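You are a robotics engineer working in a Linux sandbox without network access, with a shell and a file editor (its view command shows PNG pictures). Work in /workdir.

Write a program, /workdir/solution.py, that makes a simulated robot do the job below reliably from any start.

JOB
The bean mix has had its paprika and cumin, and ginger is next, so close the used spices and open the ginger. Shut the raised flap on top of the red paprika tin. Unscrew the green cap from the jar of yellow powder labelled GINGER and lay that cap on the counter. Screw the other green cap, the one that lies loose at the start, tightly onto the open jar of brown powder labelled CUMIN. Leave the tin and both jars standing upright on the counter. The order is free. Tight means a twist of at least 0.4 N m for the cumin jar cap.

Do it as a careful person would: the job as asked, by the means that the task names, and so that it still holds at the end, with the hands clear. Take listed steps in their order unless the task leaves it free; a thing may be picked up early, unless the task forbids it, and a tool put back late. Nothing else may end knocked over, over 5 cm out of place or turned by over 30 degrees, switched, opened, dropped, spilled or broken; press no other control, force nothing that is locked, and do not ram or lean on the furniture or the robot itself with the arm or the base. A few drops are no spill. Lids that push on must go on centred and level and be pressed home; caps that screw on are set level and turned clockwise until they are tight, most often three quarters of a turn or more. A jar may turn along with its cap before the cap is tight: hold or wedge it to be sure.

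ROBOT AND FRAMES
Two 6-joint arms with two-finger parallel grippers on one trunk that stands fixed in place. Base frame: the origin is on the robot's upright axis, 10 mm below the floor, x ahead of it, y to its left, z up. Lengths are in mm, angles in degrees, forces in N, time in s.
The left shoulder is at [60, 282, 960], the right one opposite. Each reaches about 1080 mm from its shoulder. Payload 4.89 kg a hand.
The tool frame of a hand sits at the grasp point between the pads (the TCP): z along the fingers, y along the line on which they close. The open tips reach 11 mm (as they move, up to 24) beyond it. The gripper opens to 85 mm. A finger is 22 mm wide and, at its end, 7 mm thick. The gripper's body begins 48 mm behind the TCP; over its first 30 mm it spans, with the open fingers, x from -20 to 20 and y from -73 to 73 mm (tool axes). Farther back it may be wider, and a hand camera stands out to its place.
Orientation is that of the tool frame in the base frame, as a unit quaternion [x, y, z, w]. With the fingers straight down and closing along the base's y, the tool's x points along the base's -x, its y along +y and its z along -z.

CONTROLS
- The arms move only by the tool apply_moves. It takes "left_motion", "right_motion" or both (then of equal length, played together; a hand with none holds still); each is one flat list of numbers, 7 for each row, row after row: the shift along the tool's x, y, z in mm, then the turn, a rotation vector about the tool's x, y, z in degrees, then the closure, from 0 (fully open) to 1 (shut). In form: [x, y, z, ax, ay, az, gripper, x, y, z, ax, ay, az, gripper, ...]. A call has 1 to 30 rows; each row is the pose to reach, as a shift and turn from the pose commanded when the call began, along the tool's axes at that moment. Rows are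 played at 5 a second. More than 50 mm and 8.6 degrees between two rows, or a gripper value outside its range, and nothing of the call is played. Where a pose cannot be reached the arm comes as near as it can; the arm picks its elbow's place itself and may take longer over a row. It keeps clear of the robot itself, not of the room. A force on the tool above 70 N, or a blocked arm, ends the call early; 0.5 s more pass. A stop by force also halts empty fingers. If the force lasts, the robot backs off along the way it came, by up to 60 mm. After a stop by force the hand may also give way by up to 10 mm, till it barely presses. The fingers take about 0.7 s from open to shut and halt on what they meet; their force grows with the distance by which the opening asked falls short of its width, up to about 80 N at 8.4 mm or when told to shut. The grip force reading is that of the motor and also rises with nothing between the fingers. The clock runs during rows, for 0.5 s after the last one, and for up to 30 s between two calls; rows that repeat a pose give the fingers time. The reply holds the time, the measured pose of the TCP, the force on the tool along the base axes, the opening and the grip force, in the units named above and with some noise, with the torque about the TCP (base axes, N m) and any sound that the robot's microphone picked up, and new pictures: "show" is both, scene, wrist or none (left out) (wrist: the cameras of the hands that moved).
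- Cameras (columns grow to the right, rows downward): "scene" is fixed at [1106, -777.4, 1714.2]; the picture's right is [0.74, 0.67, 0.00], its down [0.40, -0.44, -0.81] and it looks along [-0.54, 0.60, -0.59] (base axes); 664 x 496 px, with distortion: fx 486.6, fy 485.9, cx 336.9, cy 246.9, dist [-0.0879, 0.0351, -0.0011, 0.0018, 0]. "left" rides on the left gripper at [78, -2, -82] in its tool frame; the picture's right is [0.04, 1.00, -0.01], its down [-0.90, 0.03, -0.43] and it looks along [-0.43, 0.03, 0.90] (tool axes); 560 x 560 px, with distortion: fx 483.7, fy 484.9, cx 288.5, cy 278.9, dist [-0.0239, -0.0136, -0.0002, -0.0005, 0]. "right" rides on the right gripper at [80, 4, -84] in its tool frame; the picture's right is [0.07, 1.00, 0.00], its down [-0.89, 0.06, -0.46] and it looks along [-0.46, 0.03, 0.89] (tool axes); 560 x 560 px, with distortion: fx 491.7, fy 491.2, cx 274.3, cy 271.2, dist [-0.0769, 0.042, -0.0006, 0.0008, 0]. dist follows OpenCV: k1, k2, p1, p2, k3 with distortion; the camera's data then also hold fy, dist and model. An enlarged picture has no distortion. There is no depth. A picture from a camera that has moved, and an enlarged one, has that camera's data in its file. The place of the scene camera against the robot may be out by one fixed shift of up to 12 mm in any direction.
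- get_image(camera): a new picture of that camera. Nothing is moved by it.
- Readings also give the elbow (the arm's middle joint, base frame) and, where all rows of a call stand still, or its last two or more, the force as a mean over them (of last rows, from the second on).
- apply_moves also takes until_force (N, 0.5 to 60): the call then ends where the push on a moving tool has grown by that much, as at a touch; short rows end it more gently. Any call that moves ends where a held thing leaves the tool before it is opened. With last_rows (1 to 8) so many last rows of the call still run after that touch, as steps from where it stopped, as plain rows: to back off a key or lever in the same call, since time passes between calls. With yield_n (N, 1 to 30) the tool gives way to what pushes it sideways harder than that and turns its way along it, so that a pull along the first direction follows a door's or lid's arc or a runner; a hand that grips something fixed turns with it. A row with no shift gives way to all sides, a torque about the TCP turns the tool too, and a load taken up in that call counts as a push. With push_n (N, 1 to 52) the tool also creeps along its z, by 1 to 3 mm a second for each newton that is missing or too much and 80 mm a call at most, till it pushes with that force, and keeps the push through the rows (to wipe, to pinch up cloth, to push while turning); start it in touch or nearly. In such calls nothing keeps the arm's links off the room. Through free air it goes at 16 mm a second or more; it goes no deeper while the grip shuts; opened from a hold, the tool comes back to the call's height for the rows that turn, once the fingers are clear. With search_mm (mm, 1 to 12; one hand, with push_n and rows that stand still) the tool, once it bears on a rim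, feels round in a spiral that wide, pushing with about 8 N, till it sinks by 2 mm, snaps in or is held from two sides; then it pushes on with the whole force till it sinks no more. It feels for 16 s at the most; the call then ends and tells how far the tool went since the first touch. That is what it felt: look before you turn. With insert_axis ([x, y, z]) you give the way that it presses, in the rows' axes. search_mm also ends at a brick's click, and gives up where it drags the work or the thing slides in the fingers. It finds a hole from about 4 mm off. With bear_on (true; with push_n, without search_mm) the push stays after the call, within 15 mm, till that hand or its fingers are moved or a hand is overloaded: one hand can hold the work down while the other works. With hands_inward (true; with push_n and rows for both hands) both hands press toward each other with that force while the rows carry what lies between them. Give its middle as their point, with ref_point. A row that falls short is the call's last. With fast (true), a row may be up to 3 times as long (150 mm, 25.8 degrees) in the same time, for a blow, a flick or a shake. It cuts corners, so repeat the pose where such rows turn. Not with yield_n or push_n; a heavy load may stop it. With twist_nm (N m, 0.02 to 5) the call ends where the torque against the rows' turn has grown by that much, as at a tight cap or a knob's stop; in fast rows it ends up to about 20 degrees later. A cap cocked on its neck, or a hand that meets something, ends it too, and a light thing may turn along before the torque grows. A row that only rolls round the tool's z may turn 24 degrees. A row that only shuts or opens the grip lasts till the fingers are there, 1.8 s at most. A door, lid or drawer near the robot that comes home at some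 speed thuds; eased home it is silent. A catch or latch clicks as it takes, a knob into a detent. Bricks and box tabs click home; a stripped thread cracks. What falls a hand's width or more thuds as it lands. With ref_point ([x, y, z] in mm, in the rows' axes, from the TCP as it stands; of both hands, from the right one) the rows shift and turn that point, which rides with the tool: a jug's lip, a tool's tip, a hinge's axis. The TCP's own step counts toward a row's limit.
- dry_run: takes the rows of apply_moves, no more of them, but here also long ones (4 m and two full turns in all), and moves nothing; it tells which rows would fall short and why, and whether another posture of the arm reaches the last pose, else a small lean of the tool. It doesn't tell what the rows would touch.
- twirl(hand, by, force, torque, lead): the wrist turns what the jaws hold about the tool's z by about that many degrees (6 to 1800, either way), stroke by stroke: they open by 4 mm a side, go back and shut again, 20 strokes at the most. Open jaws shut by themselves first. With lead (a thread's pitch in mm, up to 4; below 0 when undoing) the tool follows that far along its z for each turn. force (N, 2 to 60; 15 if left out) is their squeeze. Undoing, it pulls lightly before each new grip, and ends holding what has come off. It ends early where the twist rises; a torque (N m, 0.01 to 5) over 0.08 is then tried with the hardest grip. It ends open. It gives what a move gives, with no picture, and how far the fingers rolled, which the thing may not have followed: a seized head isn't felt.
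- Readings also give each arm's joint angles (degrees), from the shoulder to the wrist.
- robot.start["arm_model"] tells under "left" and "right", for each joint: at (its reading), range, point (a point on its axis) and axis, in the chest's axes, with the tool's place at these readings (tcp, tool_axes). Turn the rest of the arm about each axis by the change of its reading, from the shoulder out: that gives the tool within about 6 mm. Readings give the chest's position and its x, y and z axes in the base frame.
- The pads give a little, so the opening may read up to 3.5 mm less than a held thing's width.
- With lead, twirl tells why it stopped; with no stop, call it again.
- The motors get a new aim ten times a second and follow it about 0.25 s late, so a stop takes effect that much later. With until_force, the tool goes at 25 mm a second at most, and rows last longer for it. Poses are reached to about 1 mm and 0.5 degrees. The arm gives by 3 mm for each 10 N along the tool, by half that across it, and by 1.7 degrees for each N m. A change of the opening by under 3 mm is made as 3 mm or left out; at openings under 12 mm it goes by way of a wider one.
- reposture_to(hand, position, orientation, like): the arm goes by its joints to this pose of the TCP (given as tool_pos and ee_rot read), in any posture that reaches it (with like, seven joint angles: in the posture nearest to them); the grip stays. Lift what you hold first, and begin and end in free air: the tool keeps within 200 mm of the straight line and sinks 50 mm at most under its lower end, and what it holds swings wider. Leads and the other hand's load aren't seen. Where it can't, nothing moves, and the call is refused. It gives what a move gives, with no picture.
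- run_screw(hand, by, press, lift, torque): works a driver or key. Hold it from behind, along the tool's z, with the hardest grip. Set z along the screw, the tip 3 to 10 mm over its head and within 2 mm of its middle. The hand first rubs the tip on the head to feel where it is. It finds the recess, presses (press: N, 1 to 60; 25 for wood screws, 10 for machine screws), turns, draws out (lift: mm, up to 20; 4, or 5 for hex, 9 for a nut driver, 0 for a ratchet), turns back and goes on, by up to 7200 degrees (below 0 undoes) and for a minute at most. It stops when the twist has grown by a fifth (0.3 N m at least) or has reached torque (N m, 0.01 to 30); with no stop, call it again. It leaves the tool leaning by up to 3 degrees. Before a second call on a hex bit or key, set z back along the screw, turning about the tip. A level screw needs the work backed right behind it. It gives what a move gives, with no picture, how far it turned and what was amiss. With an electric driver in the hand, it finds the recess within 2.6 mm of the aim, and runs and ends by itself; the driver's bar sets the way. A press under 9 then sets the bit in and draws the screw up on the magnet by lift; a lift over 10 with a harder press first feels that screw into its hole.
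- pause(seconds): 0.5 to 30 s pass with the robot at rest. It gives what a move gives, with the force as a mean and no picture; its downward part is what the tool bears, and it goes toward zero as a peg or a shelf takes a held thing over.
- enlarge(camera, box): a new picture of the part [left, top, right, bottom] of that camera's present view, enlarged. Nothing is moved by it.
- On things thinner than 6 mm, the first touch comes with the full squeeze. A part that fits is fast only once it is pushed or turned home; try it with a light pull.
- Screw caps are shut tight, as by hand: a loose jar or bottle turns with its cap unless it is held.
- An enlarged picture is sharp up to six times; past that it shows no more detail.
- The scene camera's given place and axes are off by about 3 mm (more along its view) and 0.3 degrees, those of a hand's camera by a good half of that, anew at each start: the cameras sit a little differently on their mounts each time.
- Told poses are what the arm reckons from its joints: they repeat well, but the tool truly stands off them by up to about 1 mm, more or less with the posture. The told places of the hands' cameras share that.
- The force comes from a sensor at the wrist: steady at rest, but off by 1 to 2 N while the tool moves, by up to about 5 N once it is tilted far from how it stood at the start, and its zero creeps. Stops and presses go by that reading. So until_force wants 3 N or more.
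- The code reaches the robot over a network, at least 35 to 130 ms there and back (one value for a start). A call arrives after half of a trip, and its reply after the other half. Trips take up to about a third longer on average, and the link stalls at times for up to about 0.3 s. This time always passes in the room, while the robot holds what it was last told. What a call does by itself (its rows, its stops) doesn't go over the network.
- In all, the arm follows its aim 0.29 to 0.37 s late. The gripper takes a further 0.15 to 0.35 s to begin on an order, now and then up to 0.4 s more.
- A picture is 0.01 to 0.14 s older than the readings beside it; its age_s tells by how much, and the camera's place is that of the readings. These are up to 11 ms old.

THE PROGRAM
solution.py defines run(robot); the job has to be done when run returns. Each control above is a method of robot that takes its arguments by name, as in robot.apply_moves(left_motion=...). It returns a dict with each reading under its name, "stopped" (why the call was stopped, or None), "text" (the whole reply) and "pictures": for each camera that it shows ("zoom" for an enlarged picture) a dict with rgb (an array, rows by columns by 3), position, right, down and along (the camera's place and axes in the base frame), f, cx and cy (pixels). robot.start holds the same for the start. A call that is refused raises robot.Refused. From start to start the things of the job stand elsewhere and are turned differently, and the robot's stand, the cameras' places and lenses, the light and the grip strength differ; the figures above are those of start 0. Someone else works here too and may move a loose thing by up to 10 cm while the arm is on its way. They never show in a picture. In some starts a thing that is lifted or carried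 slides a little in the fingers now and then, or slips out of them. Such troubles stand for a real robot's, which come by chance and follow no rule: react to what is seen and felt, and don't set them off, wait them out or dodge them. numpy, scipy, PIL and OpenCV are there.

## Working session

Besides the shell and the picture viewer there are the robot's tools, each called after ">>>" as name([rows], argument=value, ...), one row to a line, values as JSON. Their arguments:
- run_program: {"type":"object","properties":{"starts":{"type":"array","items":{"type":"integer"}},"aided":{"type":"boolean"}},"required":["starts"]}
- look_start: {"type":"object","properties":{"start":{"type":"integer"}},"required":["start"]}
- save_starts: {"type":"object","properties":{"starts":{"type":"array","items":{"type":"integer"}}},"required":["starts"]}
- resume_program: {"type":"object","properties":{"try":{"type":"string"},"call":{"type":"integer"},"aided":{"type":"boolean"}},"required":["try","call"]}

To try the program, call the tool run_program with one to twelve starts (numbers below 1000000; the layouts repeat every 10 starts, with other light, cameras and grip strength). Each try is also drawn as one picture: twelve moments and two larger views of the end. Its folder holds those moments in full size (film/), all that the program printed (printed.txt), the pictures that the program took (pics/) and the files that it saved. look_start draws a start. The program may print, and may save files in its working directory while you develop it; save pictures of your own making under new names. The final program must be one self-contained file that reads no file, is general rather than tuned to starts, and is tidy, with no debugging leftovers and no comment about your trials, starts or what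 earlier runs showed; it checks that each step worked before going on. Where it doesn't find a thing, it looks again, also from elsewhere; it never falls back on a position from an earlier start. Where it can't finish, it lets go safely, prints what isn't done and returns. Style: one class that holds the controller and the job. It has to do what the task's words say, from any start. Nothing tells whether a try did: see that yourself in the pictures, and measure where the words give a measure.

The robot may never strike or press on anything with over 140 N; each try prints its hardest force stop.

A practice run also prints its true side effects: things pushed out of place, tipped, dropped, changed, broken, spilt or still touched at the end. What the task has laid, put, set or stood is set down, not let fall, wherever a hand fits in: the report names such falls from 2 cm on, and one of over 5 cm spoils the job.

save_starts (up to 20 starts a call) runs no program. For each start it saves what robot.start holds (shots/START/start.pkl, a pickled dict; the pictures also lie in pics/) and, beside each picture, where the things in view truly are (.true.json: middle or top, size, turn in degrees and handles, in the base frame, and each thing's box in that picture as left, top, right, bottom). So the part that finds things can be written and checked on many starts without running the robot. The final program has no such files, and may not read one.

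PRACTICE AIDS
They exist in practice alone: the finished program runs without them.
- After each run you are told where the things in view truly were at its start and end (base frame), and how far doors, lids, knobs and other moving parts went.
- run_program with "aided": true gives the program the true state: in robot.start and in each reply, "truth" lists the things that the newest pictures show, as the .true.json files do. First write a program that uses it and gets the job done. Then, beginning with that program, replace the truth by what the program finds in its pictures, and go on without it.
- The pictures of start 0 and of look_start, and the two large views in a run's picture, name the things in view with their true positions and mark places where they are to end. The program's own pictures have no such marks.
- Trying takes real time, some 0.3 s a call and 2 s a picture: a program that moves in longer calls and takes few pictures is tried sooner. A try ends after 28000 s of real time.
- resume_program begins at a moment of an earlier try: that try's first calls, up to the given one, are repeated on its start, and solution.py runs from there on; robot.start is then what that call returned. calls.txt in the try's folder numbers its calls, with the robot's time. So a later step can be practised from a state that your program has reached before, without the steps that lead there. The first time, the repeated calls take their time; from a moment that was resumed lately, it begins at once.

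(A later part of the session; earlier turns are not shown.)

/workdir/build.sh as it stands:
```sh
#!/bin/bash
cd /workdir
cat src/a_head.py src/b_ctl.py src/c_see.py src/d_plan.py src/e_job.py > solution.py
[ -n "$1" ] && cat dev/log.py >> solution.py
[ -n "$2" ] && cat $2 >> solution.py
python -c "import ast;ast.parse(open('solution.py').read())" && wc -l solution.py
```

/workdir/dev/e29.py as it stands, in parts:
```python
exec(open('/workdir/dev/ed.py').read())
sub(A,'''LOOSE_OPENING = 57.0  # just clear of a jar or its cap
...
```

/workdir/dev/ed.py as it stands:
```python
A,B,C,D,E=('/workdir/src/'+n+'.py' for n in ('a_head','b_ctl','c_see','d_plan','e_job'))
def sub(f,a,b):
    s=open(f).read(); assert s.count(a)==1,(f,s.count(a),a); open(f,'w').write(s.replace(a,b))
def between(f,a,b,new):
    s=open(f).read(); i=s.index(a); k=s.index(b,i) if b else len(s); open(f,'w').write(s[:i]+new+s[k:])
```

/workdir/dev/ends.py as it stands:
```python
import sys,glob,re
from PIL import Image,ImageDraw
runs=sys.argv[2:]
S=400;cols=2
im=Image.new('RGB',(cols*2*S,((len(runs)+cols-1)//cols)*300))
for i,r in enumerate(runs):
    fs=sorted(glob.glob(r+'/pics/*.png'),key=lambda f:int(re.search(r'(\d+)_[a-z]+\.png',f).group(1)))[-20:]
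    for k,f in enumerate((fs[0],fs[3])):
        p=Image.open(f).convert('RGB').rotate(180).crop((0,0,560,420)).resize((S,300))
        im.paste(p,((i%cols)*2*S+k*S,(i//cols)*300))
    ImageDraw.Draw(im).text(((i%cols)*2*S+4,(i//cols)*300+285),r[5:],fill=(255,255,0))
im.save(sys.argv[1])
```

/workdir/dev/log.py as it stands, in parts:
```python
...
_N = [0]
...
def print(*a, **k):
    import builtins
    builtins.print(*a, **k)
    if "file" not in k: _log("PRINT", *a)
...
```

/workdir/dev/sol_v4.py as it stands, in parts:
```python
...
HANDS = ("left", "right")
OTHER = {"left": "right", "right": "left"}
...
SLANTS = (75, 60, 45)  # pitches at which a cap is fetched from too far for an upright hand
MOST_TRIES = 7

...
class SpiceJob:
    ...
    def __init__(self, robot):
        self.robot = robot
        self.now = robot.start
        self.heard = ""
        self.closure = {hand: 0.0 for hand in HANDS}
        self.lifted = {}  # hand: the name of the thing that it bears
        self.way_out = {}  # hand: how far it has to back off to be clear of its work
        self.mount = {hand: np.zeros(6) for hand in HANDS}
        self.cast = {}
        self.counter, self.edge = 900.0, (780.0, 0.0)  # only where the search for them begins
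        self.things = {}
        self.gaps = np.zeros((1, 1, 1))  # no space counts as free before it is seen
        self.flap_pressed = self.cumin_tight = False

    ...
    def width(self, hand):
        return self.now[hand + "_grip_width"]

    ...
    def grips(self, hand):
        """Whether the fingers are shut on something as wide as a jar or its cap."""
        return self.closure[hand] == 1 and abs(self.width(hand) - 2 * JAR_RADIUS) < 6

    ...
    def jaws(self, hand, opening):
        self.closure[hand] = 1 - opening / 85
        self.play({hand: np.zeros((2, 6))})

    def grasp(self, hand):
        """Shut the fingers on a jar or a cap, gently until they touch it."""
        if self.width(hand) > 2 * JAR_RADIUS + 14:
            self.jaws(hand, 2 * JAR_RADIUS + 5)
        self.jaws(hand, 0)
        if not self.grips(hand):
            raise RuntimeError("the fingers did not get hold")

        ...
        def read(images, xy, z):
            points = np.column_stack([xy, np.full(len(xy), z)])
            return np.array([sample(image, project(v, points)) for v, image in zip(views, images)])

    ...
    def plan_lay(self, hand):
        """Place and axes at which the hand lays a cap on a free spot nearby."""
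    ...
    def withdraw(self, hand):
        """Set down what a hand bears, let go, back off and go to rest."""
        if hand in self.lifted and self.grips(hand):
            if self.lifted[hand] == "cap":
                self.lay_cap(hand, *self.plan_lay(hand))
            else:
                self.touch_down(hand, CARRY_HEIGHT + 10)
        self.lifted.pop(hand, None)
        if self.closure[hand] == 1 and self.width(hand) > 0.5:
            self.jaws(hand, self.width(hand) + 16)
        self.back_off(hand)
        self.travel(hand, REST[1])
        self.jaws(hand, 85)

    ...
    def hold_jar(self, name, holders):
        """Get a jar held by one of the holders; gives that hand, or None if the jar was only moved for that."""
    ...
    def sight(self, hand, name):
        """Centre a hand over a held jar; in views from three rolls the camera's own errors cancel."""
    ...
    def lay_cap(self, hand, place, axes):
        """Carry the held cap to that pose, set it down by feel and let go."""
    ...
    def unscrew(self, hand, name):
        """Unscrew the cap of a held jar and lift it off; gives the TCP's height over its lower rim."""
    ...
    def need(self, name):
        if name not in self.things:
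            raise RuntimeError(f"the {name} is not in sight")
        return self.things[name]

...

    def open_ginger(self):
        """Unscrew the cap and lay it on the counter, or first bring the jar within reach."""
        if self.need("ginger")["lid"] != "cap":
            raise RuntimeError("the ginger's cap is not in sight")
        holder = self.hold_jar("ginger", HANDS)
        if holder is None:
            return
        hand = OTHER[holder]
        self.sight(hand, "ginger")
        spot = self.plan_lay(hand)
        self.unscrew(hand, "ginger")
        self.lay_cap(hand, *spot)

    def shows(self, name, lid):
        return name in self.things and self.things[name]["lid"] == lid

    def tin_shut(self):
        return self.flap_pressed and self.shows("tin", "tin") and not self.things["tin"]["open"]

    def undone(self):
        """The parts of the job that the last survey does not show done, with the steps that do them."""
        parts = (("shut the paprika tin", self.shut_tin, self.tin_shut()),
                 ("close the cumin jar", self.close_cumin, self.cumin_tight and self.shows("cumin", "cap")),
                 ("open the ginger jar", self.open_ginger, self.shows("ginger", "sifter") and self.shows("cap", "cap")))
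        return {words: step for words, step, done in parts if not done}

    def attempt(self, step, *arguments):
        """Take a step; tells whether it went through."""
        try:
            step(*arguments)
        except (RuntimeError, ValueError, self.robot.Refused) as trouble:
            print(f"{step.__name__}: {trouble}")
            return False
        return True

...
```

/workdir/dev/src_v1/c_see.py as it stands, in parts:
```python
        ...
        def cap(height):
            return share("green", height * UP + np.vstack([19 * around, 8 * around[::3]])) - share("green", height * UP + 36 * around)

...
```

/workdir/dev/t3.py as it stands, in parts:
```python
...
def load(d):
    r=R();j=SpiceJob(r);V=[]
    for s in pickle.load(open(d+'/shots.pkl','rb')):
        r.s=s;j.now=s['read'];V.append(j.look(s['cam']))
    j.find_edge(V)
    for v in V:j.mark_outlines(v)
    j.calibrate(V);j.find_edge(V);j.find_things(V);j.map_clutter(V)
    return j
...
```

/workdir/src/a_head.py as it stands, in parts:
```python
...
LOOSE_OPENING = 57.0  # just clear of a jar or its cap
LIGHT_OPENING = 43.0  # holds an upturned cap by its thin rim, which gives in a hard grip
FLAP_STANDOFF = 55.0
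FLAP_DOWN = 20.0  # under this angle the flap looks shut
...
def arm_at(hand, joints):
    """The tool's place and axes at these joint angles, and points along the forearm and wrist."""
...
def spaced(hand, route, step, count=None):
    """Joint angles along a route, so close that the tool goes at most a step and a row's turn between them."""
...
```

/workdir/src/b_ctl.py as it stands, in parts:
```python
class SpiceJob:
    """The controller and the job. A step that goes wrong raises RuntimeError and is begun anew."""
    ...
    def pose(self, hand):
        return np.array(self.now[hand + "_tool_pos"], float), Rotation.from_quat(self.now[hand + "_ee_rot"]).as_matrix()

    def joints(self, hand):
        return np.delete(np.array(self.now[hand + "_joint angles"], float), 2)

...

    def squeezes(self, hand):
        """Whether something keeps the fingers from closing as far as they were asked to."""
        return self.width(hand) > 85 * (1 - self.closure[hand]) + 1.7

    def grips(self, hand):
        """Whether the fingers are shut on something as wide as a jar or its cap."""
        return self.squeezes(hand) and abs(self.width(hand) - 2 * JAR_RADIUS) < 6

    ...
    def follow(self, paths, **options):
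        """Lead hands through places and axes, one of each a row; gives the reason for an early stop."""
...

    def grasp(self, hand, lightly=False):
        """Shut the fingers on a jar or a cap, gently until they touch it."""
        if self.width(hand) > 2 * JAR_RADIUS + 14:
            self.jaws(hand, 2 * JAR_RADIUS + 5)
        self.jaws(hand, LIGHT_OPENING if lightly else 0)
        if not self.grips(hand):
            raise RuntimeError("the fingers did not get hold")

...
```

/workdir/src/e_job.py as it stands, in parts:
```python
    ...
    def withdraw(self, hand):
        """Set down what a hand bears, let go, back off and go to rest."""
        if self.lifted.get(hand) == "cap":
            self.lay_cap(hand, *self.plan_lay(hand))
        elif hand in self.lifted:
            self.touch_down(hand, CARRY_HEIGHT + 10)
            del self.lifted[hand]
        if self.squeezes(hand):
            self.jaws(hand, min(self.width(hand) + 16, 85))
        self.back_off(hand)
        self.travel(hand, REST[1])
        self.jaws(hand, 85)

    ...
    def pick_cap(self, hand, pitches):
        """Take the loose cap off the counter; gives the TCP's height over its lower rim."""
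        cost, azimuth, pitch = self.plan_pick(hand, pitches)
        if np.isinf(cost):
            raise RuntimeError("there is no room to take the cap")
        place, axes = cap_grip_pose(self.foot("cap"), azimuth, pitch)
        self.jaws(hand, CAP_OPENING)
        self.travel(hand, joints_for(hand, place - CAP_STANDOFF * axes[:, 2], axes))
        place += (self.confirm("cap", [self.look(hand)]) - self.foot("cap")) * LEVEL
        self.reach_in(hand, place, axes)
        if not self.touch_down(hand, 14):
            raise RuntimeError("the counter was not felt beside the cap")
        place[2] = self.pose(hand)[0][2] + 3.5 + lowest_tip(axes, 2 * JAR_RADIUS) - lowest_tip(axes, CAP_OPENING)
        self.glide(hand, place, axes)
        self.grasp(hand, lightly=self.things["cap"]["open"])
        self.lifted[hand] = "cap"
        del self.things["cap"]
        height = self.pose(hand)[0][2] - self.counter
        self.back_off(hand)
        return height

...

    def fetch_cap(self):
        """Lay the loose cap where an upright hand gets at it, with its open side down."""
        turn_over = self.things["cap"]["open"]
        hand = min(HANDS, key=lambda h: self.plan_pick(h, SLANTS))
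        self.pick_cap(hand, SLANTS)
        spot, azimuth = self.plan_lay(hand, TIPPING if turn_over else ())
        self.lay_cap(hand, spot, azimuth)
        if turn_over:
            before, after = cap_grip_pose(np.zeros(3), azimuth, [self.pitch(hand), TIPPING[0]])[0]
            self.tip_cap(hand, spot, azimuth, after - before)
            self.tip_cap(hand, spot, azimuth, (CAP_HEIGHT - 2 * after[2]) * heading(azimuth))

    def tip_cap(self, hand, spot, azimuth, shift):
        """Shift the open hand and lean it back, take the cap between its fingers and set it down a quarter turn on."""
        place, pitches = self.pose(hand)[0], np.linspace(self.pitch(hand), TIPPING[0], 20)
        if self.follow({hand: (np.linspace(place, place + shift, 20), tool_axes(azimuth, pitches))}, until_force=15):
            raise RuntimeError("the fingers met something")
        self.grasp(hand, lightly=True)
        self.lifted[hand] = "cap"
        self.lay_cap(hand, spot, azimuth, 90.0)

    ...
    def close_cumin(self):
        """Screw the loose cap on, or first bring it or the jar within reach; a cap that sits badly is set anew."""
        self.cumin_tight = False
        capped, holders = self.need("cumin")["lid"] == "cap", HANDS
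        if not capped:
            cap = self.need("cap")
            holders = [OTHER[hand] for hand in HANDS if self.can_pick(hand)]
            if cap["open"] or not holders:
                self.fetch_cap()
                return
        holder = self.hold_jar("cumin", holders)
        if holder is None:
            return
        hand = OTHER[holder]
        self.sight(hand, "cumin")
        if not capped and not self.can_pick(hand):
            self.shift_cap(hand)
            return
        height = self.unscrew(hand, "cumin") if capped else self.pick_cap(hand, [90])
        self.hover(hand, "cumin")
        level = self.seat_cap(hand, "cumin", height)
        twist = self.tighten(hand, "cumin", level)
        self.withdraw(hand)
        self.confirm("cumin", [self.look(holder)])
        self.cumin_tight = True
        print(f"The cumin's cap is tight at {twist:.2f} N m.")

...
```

```bash
cd /workdir && sed -n 38,48p runs/020_start12/calls.txt | cut -c1-200; cat > solution.py <<'EOF'
import numpy as np, cv2
def run(robot):
    g = 1 - 43 / 85
    ims = []
    for k in range(12):
        rows = [[0, 0, -d, 0, 0, 0, g] for d in (4, 8, 12, 8, 4, 0)] if k > 3 else [[0, 0, 0, 0, 0, 0, g]] * 6
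        r = robot.apply_moves(left_motion=np.ravel(rows).tolist(), show="wrist")
        print(r["time_s"], r["left_grip_width"], r["left_grip_force"], r["stopped"])
        ims.append(r["pictures"]["left"]["rgb"][200:520, 80:480, ::-1])
    cv2.imwrite("hold.png", np.vstack([np.hstack(ims[i:i + 4]) for i in (0, 4, 8)]))
EOF
```

```text
38 54.1 s apply_moves
39 55.0 s apply_moves
40 56.8 s apply_moves
41 58.2 s apply_moves
42 60.1 s apply_moves
43 63.5 s apply_moves
44 65.7 s apply_moves
45 67.0 s apply_moves
46 68.1 s apply_moves
47 70.1 s apply_moves
48 74.9 s apply_moves
```

>>> resume_program(try="020_start12", call=42)

```text
start 12: the program ran to its end; ended at 83 s after 12 calls; force stops 0; side effects: none; picture: runs/021_start12/film.png
truly, at the start (base frame, mm): paprika tin sift flap middle [840.0, -279.0, 1004.0], turned to 83.8 degrees (shut 0.0, open 105.0); ginger jar middle [727.0, -74.0, 953.0], turned -94.0 degrees; cumin jar middle [869.0, -30.0, 953.0], turned 59.0 degrees; ginger jar cap middle [727.0, -74.0, 999.0], turned -94.0 degrees; paprika tin pour flap middle [859.0, -294.0, 990.0], turned to -0.0 degrees (shut 0.0, open 105.0)
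truly, at the end (base frame, mm): paprika tin sift flap middle [840.0, -279.0, 1004.0], turned to 83.8 degrees (shut 0.0, open 105.0); ginger jar middle [727.0, -74.0, 953.0], turned -94.0 degrees; cumin jar middle [869.0, -30.0, 953.0], turned 59.0 degrees; cumin jar cap middle [835.0, 190.0, 911.0], turned -96.0 degrees; measuring cup middle [1085.0, 220.0, 929.0], turned 49.0 degrees; ginger jar cap middle [727.0, -74.0, 999.0], turned -94.0 degrees; pantry cupboard drawer middle [983.0, 470.0, 781.0], slid to 0.0 (shut 0.0, open 475.0); top drawer middle [940.0, -128.0, 781.0], slid to 0.0 (shut 0.0, open 475.0); glass mixing bowl middle [1106.0, -113.0, 954.0], turned -35.0 degrees
truly, parts that move: paprika tin sift flap turns from 0 (shut) to 105 (open) degrees: 83.8 at the start, 83.8 to 83.8 on the way, 83.8 at the end; paprika tin pour flap turns from 0 (shut) to 105 (open) degrees: -0 at the start, -0 to -0 on the way, -0 at the end; garlic grinder collar turns from 0 (shut) to 360 (open) degrees: -0 at the start, -0 to -0 on the way, -0 at the end; pantry cupboard drawer slides from 0 (shut) to 475 (open) mm: 0 at the start, 0 to 0 on the way, 0 at the end; top drawer slides from 0 (shut) to 475 (open) mm: 0 at the start, 0 to 0 on the way, 0 at the end; second drawer slides from 0 (shut) to 475 (open) mm: 0 at the start, 0 to 0 on the way, 0 at the end
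62.1 46.4 17.5 None
64.1 46.4 17.6 None
66.0 46.4 17.4 None
68.0 46.4 18.1 None
70.0 46.4 17.6 None
72.0 46.4 17.9 None
73.5 42.9 0.2 stopped in row 5 (left hand): the held thing left the tool; the commanded pose is now the measured one
75.4 42.9 0.2 None
77.4 42.9 0.1 None
79.4 42.9 0.0 None
81.3 42.9 0.1 None
83.3 42.9 0.0 None
```

View /workdir/runs/021_start12/hold.png

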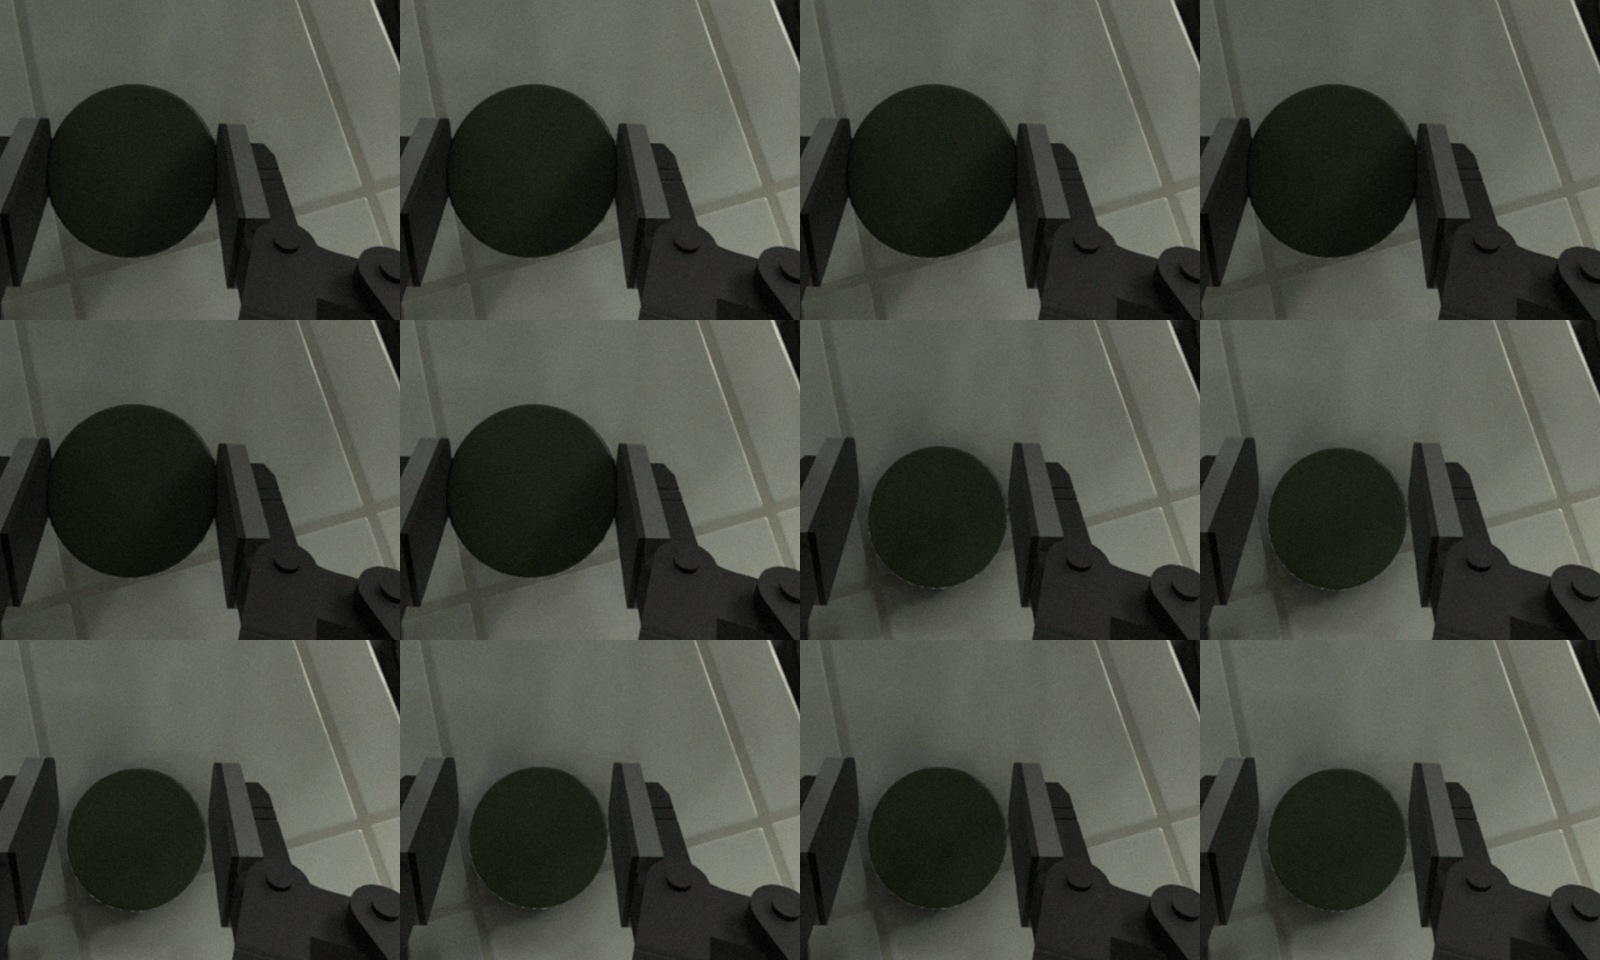

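```bash
cd /workdir && cat > dev/e30.py <<'EOF'
exec(open('/workdir/dev/ed.py').read())
sub(A,'''LIGHT_OPENING = 43.0  # holds an upturned cap by its thin rim, which gives in a hard grip
''','')
sub(A,'MOST_TRIES = 7','MOST_TRIES = 10')
sub(B,'''    def squeezes(self, hand):
        """Whether something keeps the fingers from closing as far as they were asked to."""
        return self.width(hand) > 85 * (1 - self.closure[hand]) + 1.7

''','')
sub(B,'return self.squeezes(hand) and abs','return self.closure[hand] == 1 and abs')
sub(B,'def grasp(self, hand, lightly=False):','def grasp(self, hand):')
sub(B,'LIGHT_OPENING if lightly else 0','0')
sub(B,'self.flap_pressed = self.cumin_tight = False','self.flap_pressed = self.cumin_tight = self.cap_laid = False')
sub(E,'''        if self.squeezes(hand):
            self.jaws(hand, min(self.width(hand) + 16, 85))
''','''        if self.closure[hand] == 1 and self.width(hand) > 0.5:
            self.jaws(hand, min(self.width(hand) + 16, 85))
''')
sub(E,', lightly=self.things["cap"]["open"])',')')
sub(E,', lightly=True)',')')
sub(E,'''    def fetch_cap(self):
        """Lay the loose cap where an upright hand gets at it, with its open side down."""
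        turn_over = self.things["cap"]["open"]
''','''    def fetch_cap(self, turn_over=False):
        """Lay the loose cap where an upright hand gets at it, and turn it over there if asked."""
''')
sub(E,'''                self.fetch_cap()
''','''                self.fetch_cap(turn_over=cap["open"])
''')
between(E,'    def open_ginger(self):','    def shows(','''    def open_ginger(self):
        """Unscrew the cap and lay it down, or first bring the jar within reach; a cap that fell is laid anew."""
        self.cap_laid = False
        if self.need("ginger")["lid"] == "cap":
            holder = self.hold_jar("ginger", HANDS)
            if holder is None:
                return
            hand = OTHER[holder]
            self.sight(hand, "ginger")
            spot, azimuth = self.plan_lay(hand)
            self.unscrew(hand, "ginger")
            self.lay_cap(hand, spot, azimuth)
        else:
            self.need("cap")
            self.fetch_cap()
        self.cap_laid = True

''')
between(E,'    def tin_shut(self):','    def attempt(','''    def undone(self):
        """The parts of the job that the last survey does not show done, with the steps that do them."""
        shut = self.flap_pressed and self.shows("tin", "tin") and not self.things["tin"]["open"]
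        closed = self.cumin_tight and self.shows("cumin", "cap")
        opened = self.cap_laid and self.shows("ginger", "sifter") and self.shows("cap", "cap")
        parts = (("shut the paprika tin", self.shut_tin, shut), ("close the cumin jar", self.close_cumin, closed),
                 ("open the ginger jar and lay its cap down", self.open_ginger, opened))
        return {words: step for words, step, done in parts if not done}

''')
EOF
python dev/e30.py && ./build.sh && diff dev/sol_v4.py solution.py | grep -c '^[<>]'; awk 'length>120' solution.py; python -m pyflakes solution.py 2>&1 | head
```

```text
1344 solution.py
278
python3.13: No module named pyflakes
```

```bash
cd /workdir && cat > dev/x11.py <<'EOF'

# ---- experiment: one forced shift of the loose cap, and a forced drop of the ginger's cap
_swing1, _can1 = SpiceJob.swing, SpiceJob.can_pick
_drop = [1]; _block = [1]
def can_pick(self, hand):
    if self.way_out and _block:
        _block.pop(); print("BLOCKED"); return False
    return _can1(self, hand)
def swing(self, routes, step=40.0):
    for hand in routes:
        if self.lifted.get(hand) == "cap" and _drop and self.cumin_tight:
            _drop.pop()
            path = spaced(hand, [self.joints(hand), *routes[hand]], step)
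            self.follow({hand: arm_at(hand, path[1:len(path) * 2 // 3])[:2]})
            print("DROP from", round(self.pose(hand)[0][2] - 25 - self.counter))
            self.robot.apply_moves(**{hand + "_motion": [0, 0, 0, 0, 0, 0, 0.35] * 2}); _N[0] += 1
            self.jaws(hand, 0)
    _swing1(self, routes, step)
SpiceJob.swing, SpiceJob.can_pick = swing, can_pick
EOF
./build.sh dev dev/x11.py
```

```text
1414 solution.py
```

>>> run_program(starts=[12,16,17,19])

```text
start 12: the program ran to its end; ended at 746 s after 429 calls; force stops 0; side effects: ginger jar/cap tipped; picture: runs/022_start12/film.png
truly, at the start (base frame, mm): paprika tin sift flap middle [840.0, -279.0, 1004.0], turned to 83.8 degrees (shut 0.0, open 105.0); ginger jar middle [727.0, -74.0, 953.0], turned -94.0 degrees; cumin jar middle [869.0, -30.0, 953.0], turned 59.0 degrees; ginger jar cap middle [727.0, -74.0, 999.0], turned -94.0 degrees; paprika tin pour flap middle [859.0, -294.0, 990.0], turned to -0.0 degrees (shut 0.0, open 105.0)
truly, at the end (base frame, mm): paprika tin sift flap middle [831.0, -272.0, 990.0], turned to -0.0 degrees (shut 0.0, open 105.0); ginger jar middle [728.0, -78.0, 953.0], turned -94.0 degrees; cumin jar middle [776.0, 46.0, 953.0], turned 57.0 degrees
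truly, parts that move: paprika tin sift flap turns from 0 (shut) to 105 (open) degrees: 83.8 at the start, -0 to 83.8 on the way, -0 at the end; paprika tin pour flap turns from 0 (shut) to 105 (open) degrees: -0 at the start, -0 to -0 on the way, -0 at the end; garlic grinder collar turns from 0 (shut) to 360 (open) degrees: -0 at the start, -0 to -0 on the way, -0 at the end; top drawer slides from 0 (shut) to 475 (open) mm: 0 at the start, 0 to 0 on the way, 0 at the end; second drawer slides from 0 (shut) to 475 (open) mm: 0 at the start, 0 to 0 on the way, 0 at the end; pantry cupboard drawer slides from 0 (shut) to 475 (open) mm: 0 at the start, 0 to 0 on the way, 0 at the end; third drawer slides from 0 (shut) to 475 (open) mm: 0 at the start, 0 to 0 on the way, 0 at the end
BLOCKED
The cumin's cap is tight at 0.83 N m.
DROP from 122
open_ginger: the cap slipped out
All done.

start 16: the program ran to its end; ended at 675 s after 386 calls; force stops 0; side effects: ginger jar/cap tipped; picture: runs/022_start16/film.png
truly, at the start (base frame, mm): paprika tin sift flap middle [924.0, -123.0, 994.0], turned to 96.3 degrees (shut 0.0, open 105.0); ginger jar middle [796.0, -29.0, 943.0], turned 79.0 degrees; cumin jar middle [914.0, 119.0, 943.0], turned -148.0 degrees; cumin jar cap middle [845.0, 298.0, 901.0], turned -86.0 degrees; ginger jar cap middle [796.0, -29.0, 989.0], turned 79.0 degrees
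truly, at the end (base frame, mm): paprika tin sift flap middle [926.0, -109.0, 979.0], turned to -0.0 degrees (shut 0.0, open 105.0); ginger jar middle [795.0, -29.0, 943.0], turned 79.0 degrees; cumin jar middle [846.0, 137.0, 943.0], turned -150.0 degrees
truly, parts that move: paprika tin sift flap turns from 0 (shut) to 105 (open) degrees: 96.3 at the start, -0 to 96.3 on the way, -0 at the end; paprika tin pour flap turns from 0 (shut) to 105 (open) degrees: -0 at the start, -0 to -0 on the way, -0 at the end; garlic grinder collar turns from 0 (shut) to 360 (open) degrees: -0 at the start, -0 to -0 on the way, -0 at the end; top drawer slides from 0 (shut) to 475 (open) mm: 0 at the start, 0 to 0 on the way, 0 at the end; black pepper grinder collar turns from 0 (shut) to 360 (open) degrees: 0 at the start, 0 to 0 on the way, 0 at the end; pantry cupboard drawer slides from 0 (shut) to 475 (open) mm: 0 at the start, 0 to 0 on the way, 0 at the end; second drawer slides from 0 (shut) to 475 (open) mm: 0 at the start, 0 to 0 on the way, 0 at the end; crockery cupboard drawer slides from 0 (shut) to 475 (open) mm: 0 at the start, 0 to 0 on the way, 0 at the end
BLOCKED
The cumin's cap is tight at 0.85 N m.
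DROP from 139
open_ginger: the cap slipped out
All done.

start 17: the program ran to its end; ended at 751 s after 438 calls; force stops 0; side effects: ginger jar/cap tipped; picture: runs/022_start17/film.png
truly, at the start (base frame, mm): paprika tin sift flap middle [926.0, -240.0, 998.0], turned to 78.2 degrees (shut 0.0, open 105.0); ginger jar middle [865.0, -110.0, 948.0], turned 31.0 degrees; cumin jar middle [954.0, 136.0, 948.0], turned -7.0 degrees
truly, at the end (base frame, mm): paprika tin sift flap middle [916.0, -235.0, 984.0], turned to -0.0 degrees (shut 0.0, open 105.0); ginger jar middle [836.0, -122.0, 948.0], turned 23.0 degrees; cumin jar middle [826.0, 272.0, 948.0], turned 6.0 degrees
truly, parts that move: paprika tin sift flap turns from 0 (shut) to 105 (open) degrees: 78.2 at the start, -0 to 80 on the way, -0 at the end; paprika tin pour flap turns from 0 (shut) to 105 (open) degrees: -0 at the start, -0 to -0 on the way, -0 at the end; garlic grinder collar turns from 0 (shut) to 360 (open) degrees: -0 at the start, -0 to -0 on the way, -0 at the end; top drawer slides from 0 (shut) to 475 (open) mm: 0 at the start, 0 to 0 on the way, 0 at the end; second drawer slides from 0 (shut) to 475 (open) mm: 0 at the start, 0 to 0 on the way, 0 at the end; pantry cupboard drawer slides from 0 (shut) to 475 (open) mm: 0 at the start, 0 to 0 on the way, 0 at the end
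BLOCKED
The cumin's cap is tight at 0.87 N m.
DROP from 89
open_ginger: the cap slipped out
All done.

start 19: the program ran to its end; ended at 1021 s after 664 calls; force stops 0; side effects: ginger jar/cap tipped; picture: runs/022_start19/film.png
truly, at the start (base frame, mm): paprika tin sift flap middle [857.0, -269.0, 1002.0], turned to 72.3 degrees (shut 0.0, open 105.0); ginger jar middle [821.0, -165.0, 952.0], turned 125.0 degrees; cumin jar middle [899.0, -78.0, 952.0], turned 37.0 degrees; paprika tin pour flap middle [875.0, -289.0, 988.0], turned to -0.0 degrees (shut 0.0, open 105.0); paprika tin middle [862.0, -275.0, 944.0], turned -48.0 degrees; ginger jar cap middle [821.0, -165.0, 998.0], turned 125.0 degrees; pasta box middle [945.0, -460.0, 996.0], turned 165.0 degrees
truly, at the end (base frame, mm): paprika tin sift flap middle [849.0, -261.0, 988.0], turned to -0.0 degrees (shut 0.0, open 105.0); ginger jar middle [821.0, -165.0, 952.0], turned 125.0 degrees; cumin jar middle [814.0, 51.0, 952.0], turned 59.0 degrees
truly, parts that move: paprika tin sift flap turns from 0 (shut) to 105 (open) degrees: 72.3 at the start, -0 to 74.5 on the way, -0 at the end; paprika tin pour flap turns from 0 (shut) to 105 (open) degrees: -0 at the start, -0 to -0 on the way, -0 at the end; garlic grinder collar turns from 0 (shut) to 360 (open) degrees: -0 at the start, -0 to -0 on the way, -0 at the end; top drawer slides from 0 (shut) to 475 (open) mm: 0 at the start, 0 to 0 on the way, 0 at the end; second drawer slides from 0 (shut) to 475 (open) mm: 0 at the start, 0 to 0 on the way, 0 at the end
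BLOCKED
The cumin's cap is tight at 0.66 N m.
DROP from 142
open_ginger: the cap slipped out
open_ginger: there is no room to take the cap
open_ginger: there is no room to take the cap
open_ginger: there is no room to take the cap
open_ginger: there is no room to take the cap
open_ginger: there is no room to take the cap
open_ginger: there is no room to take the cap
open_ginger: there is no room to take the cap
open_ginger: there is no room to take the cap
open_ginger: there is no room to take the cap
Not done: open the ginger jar and lay its cap down
```

```bash
cd /workdir && python dev/ends.py dev/end_a.png runs/022_*; python - <<'EOF'
import glob,pickle
for d in sorted(glob.glob('/workdir/runs/022_*')):
    m=pickle.load(open(sorted(glob.glob(d+'/map*.pkl'))[-1],'rb'))
    print(d,{k:(v['top'].round(),bool(v['open'])) for k,v in m['things'].items()})
EOF
```

```text
/workdir/runs/022_start12 {'tin': (array([ 846., -284.,  993.]), False), 'cumin': (array([ 776.,   46., 1010.]), False), 'cap': (array([852., -64., 922.]), True), 'ginger': (array([ 727.,  -79., 1006.]), True)}
/workdir/runs/022_start16 {'tin': (array([ 921., -128.,  979.]), False), 'cap': (array([ 868., -357.,  907.]), True), 'cumin': (array([847., 137., 996.]), False), 'ginger': (array([795., -30., 992.]), True)}
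/workdir/runs/022_start17 {'tin': (array([ 932., -247.,  984.]), False), 'cap': (array([ 869., -328.,  912.]), True), 'cumin': (array([ 826.,  272., 1000.]), False), 'ginger': (array([ 836., -122.,  996.]), True)}
/workdir/runs/022_start19 {'tin': (array([ 862., -276.,  990.]), False), 'cumin': (array([ 815.,   51., 1005.]), False), 'ginger': (array([ 822., -165., 1002.]), True), 'cap': (array([ 928., -378.,  917.]), True)}
```

View /workdir/dev/end_a.png

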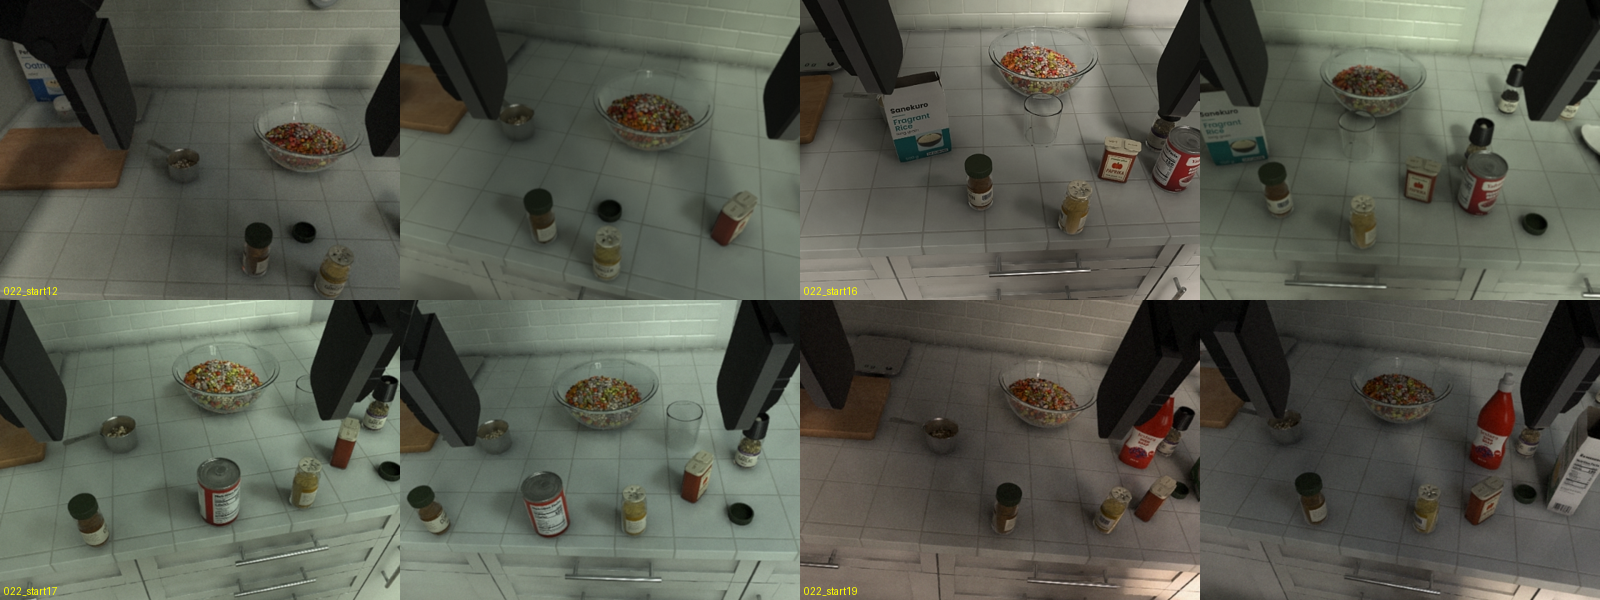

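```bash
cd /workdir && cat > dev/e31.py <<'EOF'
exec(open('/workdir/dev/ed.py').read())
sub(E,'''    def fetch_cap(self, turn_over=False):
        """Lay the loose cap where an upright hand gets at it, and turn it over there if asked."""
''','''    def fetch_cap(self):
        """Lay the loose cap where an upright hand gets at it, with its open side down."""
        turn_over = self.need("cap")["open"]
''')
sub(E,'self.fetch_cap(turn_over=cap["open"])','self.fetch_cap()')
sub(E,'''            self.need("cap")
            self.fetch_cap()
''','''            self.fetch_cap()
''')
sub(E,'''    def undone(self):''','''    def shows_closed(self, name):
        """Whether the tin is seen with its flap down, or the loose cap with its open side down."""
        return name in self.things and not self.things[name]["open"]

    def undone(self):''')
sub(E,'self.shows("tin", "tin") and not self.things["tin"]["open"]','self.shows_closed("tin")')
sub(E,'and self.shows("cap", "cap")','and self.shows_closed("cap")')
EOF
python dev/e31.py && sed -i 's/_block = \[1\]/_block = []/' dev/x11.py && ./build.sh dev dev/x11.py
```

```text
1418 solution.py
```

>>> run_program(starts=[12,16,17,18])

```text
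start 12: the program ran to its end; ended at 656 s after 370 calls; force stops 0; side effects: none; picture: runs/023_start12/film.png
truly, at the start (base frame, mm): paprika tin sift flap middle [840.0, -279.0, 1004.0], turned to 83.8 degrees (shut 0.0, open 105.0); ginger jar middle [727.0, -74.0, 953.0], turned -94.0 degrees; cumin jar middle [869.0, -30.0, 953.0], turned 59.0 degrees; ginger jar cap middle [727.0, -74.0, 999.0], turned -94.0 degrees; paprika tin pour flap middle [859.0, -294.0, 990.0], turned to -0.0 degrees (shut 0.0, open 105.0)
truly, at the end (base frame, mm): paprika tin sift flap middle [829.0, -272.0, 990.0], turned to -0.0 degrees (shut 0.0, open 105.0); ginger jar middle [727.0, -78.0, 953.0], turned -94.0 degrees; cumin jar middle [766.0, 55.0, 953.0], turned 54.0 degrees; ginger jar cap middle [745.0, -379.0, 911.0], turned 84.0 degrees
truly, parts that move: paprika tin sift flap turns from 0 (shut) to 105 (open) degrees: 83.8 at the start, -0 to 83.8 on the way, -0 at the end; paprika tin pour flap turns from 0 (shut) to 105 (open) degrees: -0 at the start, -0 to -0 on the way, -0 at the end; garlic grinder collar turns from 0 (shut) to 360 (open) degrees: -0 at the start, -0 to -0 on the way, -0 at the end; top drawer slides from 0 (shut) to 475 (open) mm: 0 at the start, 0 to 0 on the way, 0 at the end; second drawer slides from 0 (shut) to 475 (open) mm: 0 at the start, 0 to 0 on the way, 0 at the end; pantry cupboard drawer slides from 0 (shut) to 475 (open) mm: 0 at the start, 0 to 0 on the way, 0 at the end; crockery cupboard drawer slides from 0 (shut) to 475 (open) mm: 0 at the start, 0 to 0 on the way, 0 at the end
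The cumin's cap is tight at 0.74 N m.
DROP from 119
open_ginger: the cap slipped out
All done.

start 16: the program ran to its end; ended at 567 s after 324 calls; force stops 0; side effects: ginger jar/cap was dropped, not set down; picture: runs/023_start16/film.png
truly, at the start (base frame, mm): paprika tin sift flap middle [924.0, -123.0, 994.0], turned to 96.3 degrees (shut 0.0, open 105.0); ginger jar middle [796.0, -29.0, 943.0], turned 79.0 degrees; cumin jar middle [914.0, 119.0, 943.0], turned -148.0 degrees; cumin jar cap middle [845.0, 298.0, 901.0], turned -86.0 degrees; ginger jar cap middle [796.0, -29.0, 989.0], turned 79.0 degrees
truly, at the end (base frame, mm): paprika tin sift flap middle [926.0, -108.0, 979.0], turned to -0.0 degrees (shut 0.0, open 105.0); ginger jar middle [796.0, -29.0, 943.0], turned 79.0 degrees; cumin jar middle [843.0, 138.0, 943.0], turned -149.0 degrees
truly, parts that move: paprika tin sift flap turns from 0 (shut) to 105 (open) degrees: 96.3 at the start, -0 to 96.4 on the way, -0 at the end; paprika tin pour flap turns from 0 (shut) to 105 (open) degrees: -0 at the start, -0 to -0 on the way, -0 at the end; garlic grinder collar turns from 0 (shut) to 360 (open) degrees: -0 at the start, -0 to -0 on the way, -0 at the end; top drawer slides from 0 (shut) to 475 (open) mm: 0 at the start, 0 to 0 on the way, 0 at the end; black pepper grinder collar turns from 0 (shut) to 360 (open) degrees: 0 at the start, 0 to 0 on the way, 0 at the end; second drawer slides from 0 (shut) to 475 (open) mm: 0 at the start, 0 to 0 on the way, 0 at the end; crockery cupboard drawer slides from 0 (shut) to 475 (open) mm: 0 at the start, 0 to 0 on the way, 0 at the end
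The cumin's cap is tight at 0.84 N m.
DROP from 120
open_ginger: the cap slipped out
All done.

start 17: the program ran to its end; ended at 648 s after 374 calls; force stops 0; side effects: ginger jar/cap was dropped, not set down; picture: runs/023_start17/film.png
truly, at the start (base frame, mm): paprika tin sift flap middle [926.0, -240.0, 998.0], turned to 78.2 degrees (shut 0.0, open 105.0); ginger jar middle [865.0, -110.0, 948.0], turned 31.0 degrees; cumin jar middle [954.0, 136.0, 948.0], turned -7.0 degrees
truly, at the end (base frame, mm): paprika tin sift flap middle [916.0, -236.0, 984.0], turned to -0.0 degrees (shut 0.0, open 105.0); ginger jar middle [836.0, -122.0, 948.0], turned 23.0 degrees; cumin jar middle [826.0, 273.0, 948.0], turned 6.0 degrees
truly, parts that move: paprika tin sift flap turns from 0 (shut) to 105 (open) degrees: 78.2 at the start, -0 to 80.2 on the way, -0 at the end; paprika tin pour flap turns from 0 (shut) to 105 (open) degrees: -0 at the start, -0 to -0 on the way, -0 at the end; garlic grinder collar turns from 0 (shut) to 360 (open) degrees: -0 at the start, -0 to -0 on the way, -0 at the end; top drawer slides from 0 (shut) to 475 (open) mm: 0 at the start, 0 to 0 on the way, 0 at the end; second drawer slides from 0 (shut) to 475 (open) mm: 0 at the start, 0 to 0 on the way, 0 at the end; pantry cupboard drawer slides from 0 (shut) to 475 (open) mm: 0 at the start, 0 to 0 on the way, 0 at the end
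The cumin's cap is tight at 0.86 N m.
DROP from 89
open_ginger: the cap slipped out
All done.

start 18: the program ran to its end; ended at 887 s after 598 calls; force stops 0; side effects: ginger jar/cap tipped; ginger jar/cap on the floor; ginger jar/cap was dropped, not set down; picture: runs/023_start18/film.png
truly, at the start (base frame, mm): paprika tin sift flap middle [919.0, -235.0, 998.0], turned to 99.4 degrees (shut 0.0, open 105.0); ginger jar middle [843.0, -143.0, 947.0], turned -40.0 degrees; cumin jar middle [805.0, 111.0, 947.0], turned -154.0 degrees; cumin jar cap middle [876.0, 185.0, 904.0], turned -91.0 degrees
truly, at the end (base frame, mm): paprika tin sift flap middle [914.0, -220.0, 983.0], turned to -0.0 degrees (shut 0.0, open 105.0); ginger jar middle [843.0, -143.0, 947.0], turned -40.0 degrees; cumin jar middle [804.0, 112.0, 947.0], turned -153.0 degrees; lid middle [821.0, -427.0, 1178.0], turned -80.0 degrees; olive oil bottle middle [821.0, -427.0, 1040.0], turned -80.0 degrees
truly, parts that move: paprika tin sift flap turns from 0 (shut) to 105 (open) degrees: 99.4 at the start, -0 to 101.8 on the way, -0 at the end; paprika tin pour flap turns from 0 (shut) to 105 (open) degrees: -0 at the start, -0 to -0 on the way, -0 at the end; garlic grinder collar turns from 0 (shut) to 360 (open) degrees: -0 at the start, -0 to -0 on the way, -0 at the end; top drawer slides from 0 (shut) to 475 (open) mm: 0 at the start, 0 to 0 on the way, 0 at the end; second drawer slides from 0 (shut) to 475 (open) mm: 0 at the start, 0 to 0 on the way, 0 at the end; black pepper grinder collar turns from 0 (shut) to 360 (open) degrees: -0 at the start, -0 to -0 on the way, -0 at the end; pantry cupboard drawer slides from 0 (shut) to 475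 (open) mm: 0 at the start, 0 to 0 on the way, 0 at the end
The cumin's cap is tight at 0.75 N m.
DROP from 134
open_ginger: the cap slipped out
open_ginger: the cap is not in sight
open_ginger: the cap is not in sight
open_ginger: the cap is not in sight
open_ginger: the cap is not in sight
open_ginger: the cap is not in sight
open_ginger: the cap is not in sight
open_ginger: the cap is not in sight
open_ginger: the cap is not in sight
open_ginger: the cap is not in sight
Not done: open the ginger jar and lay its cap down
```

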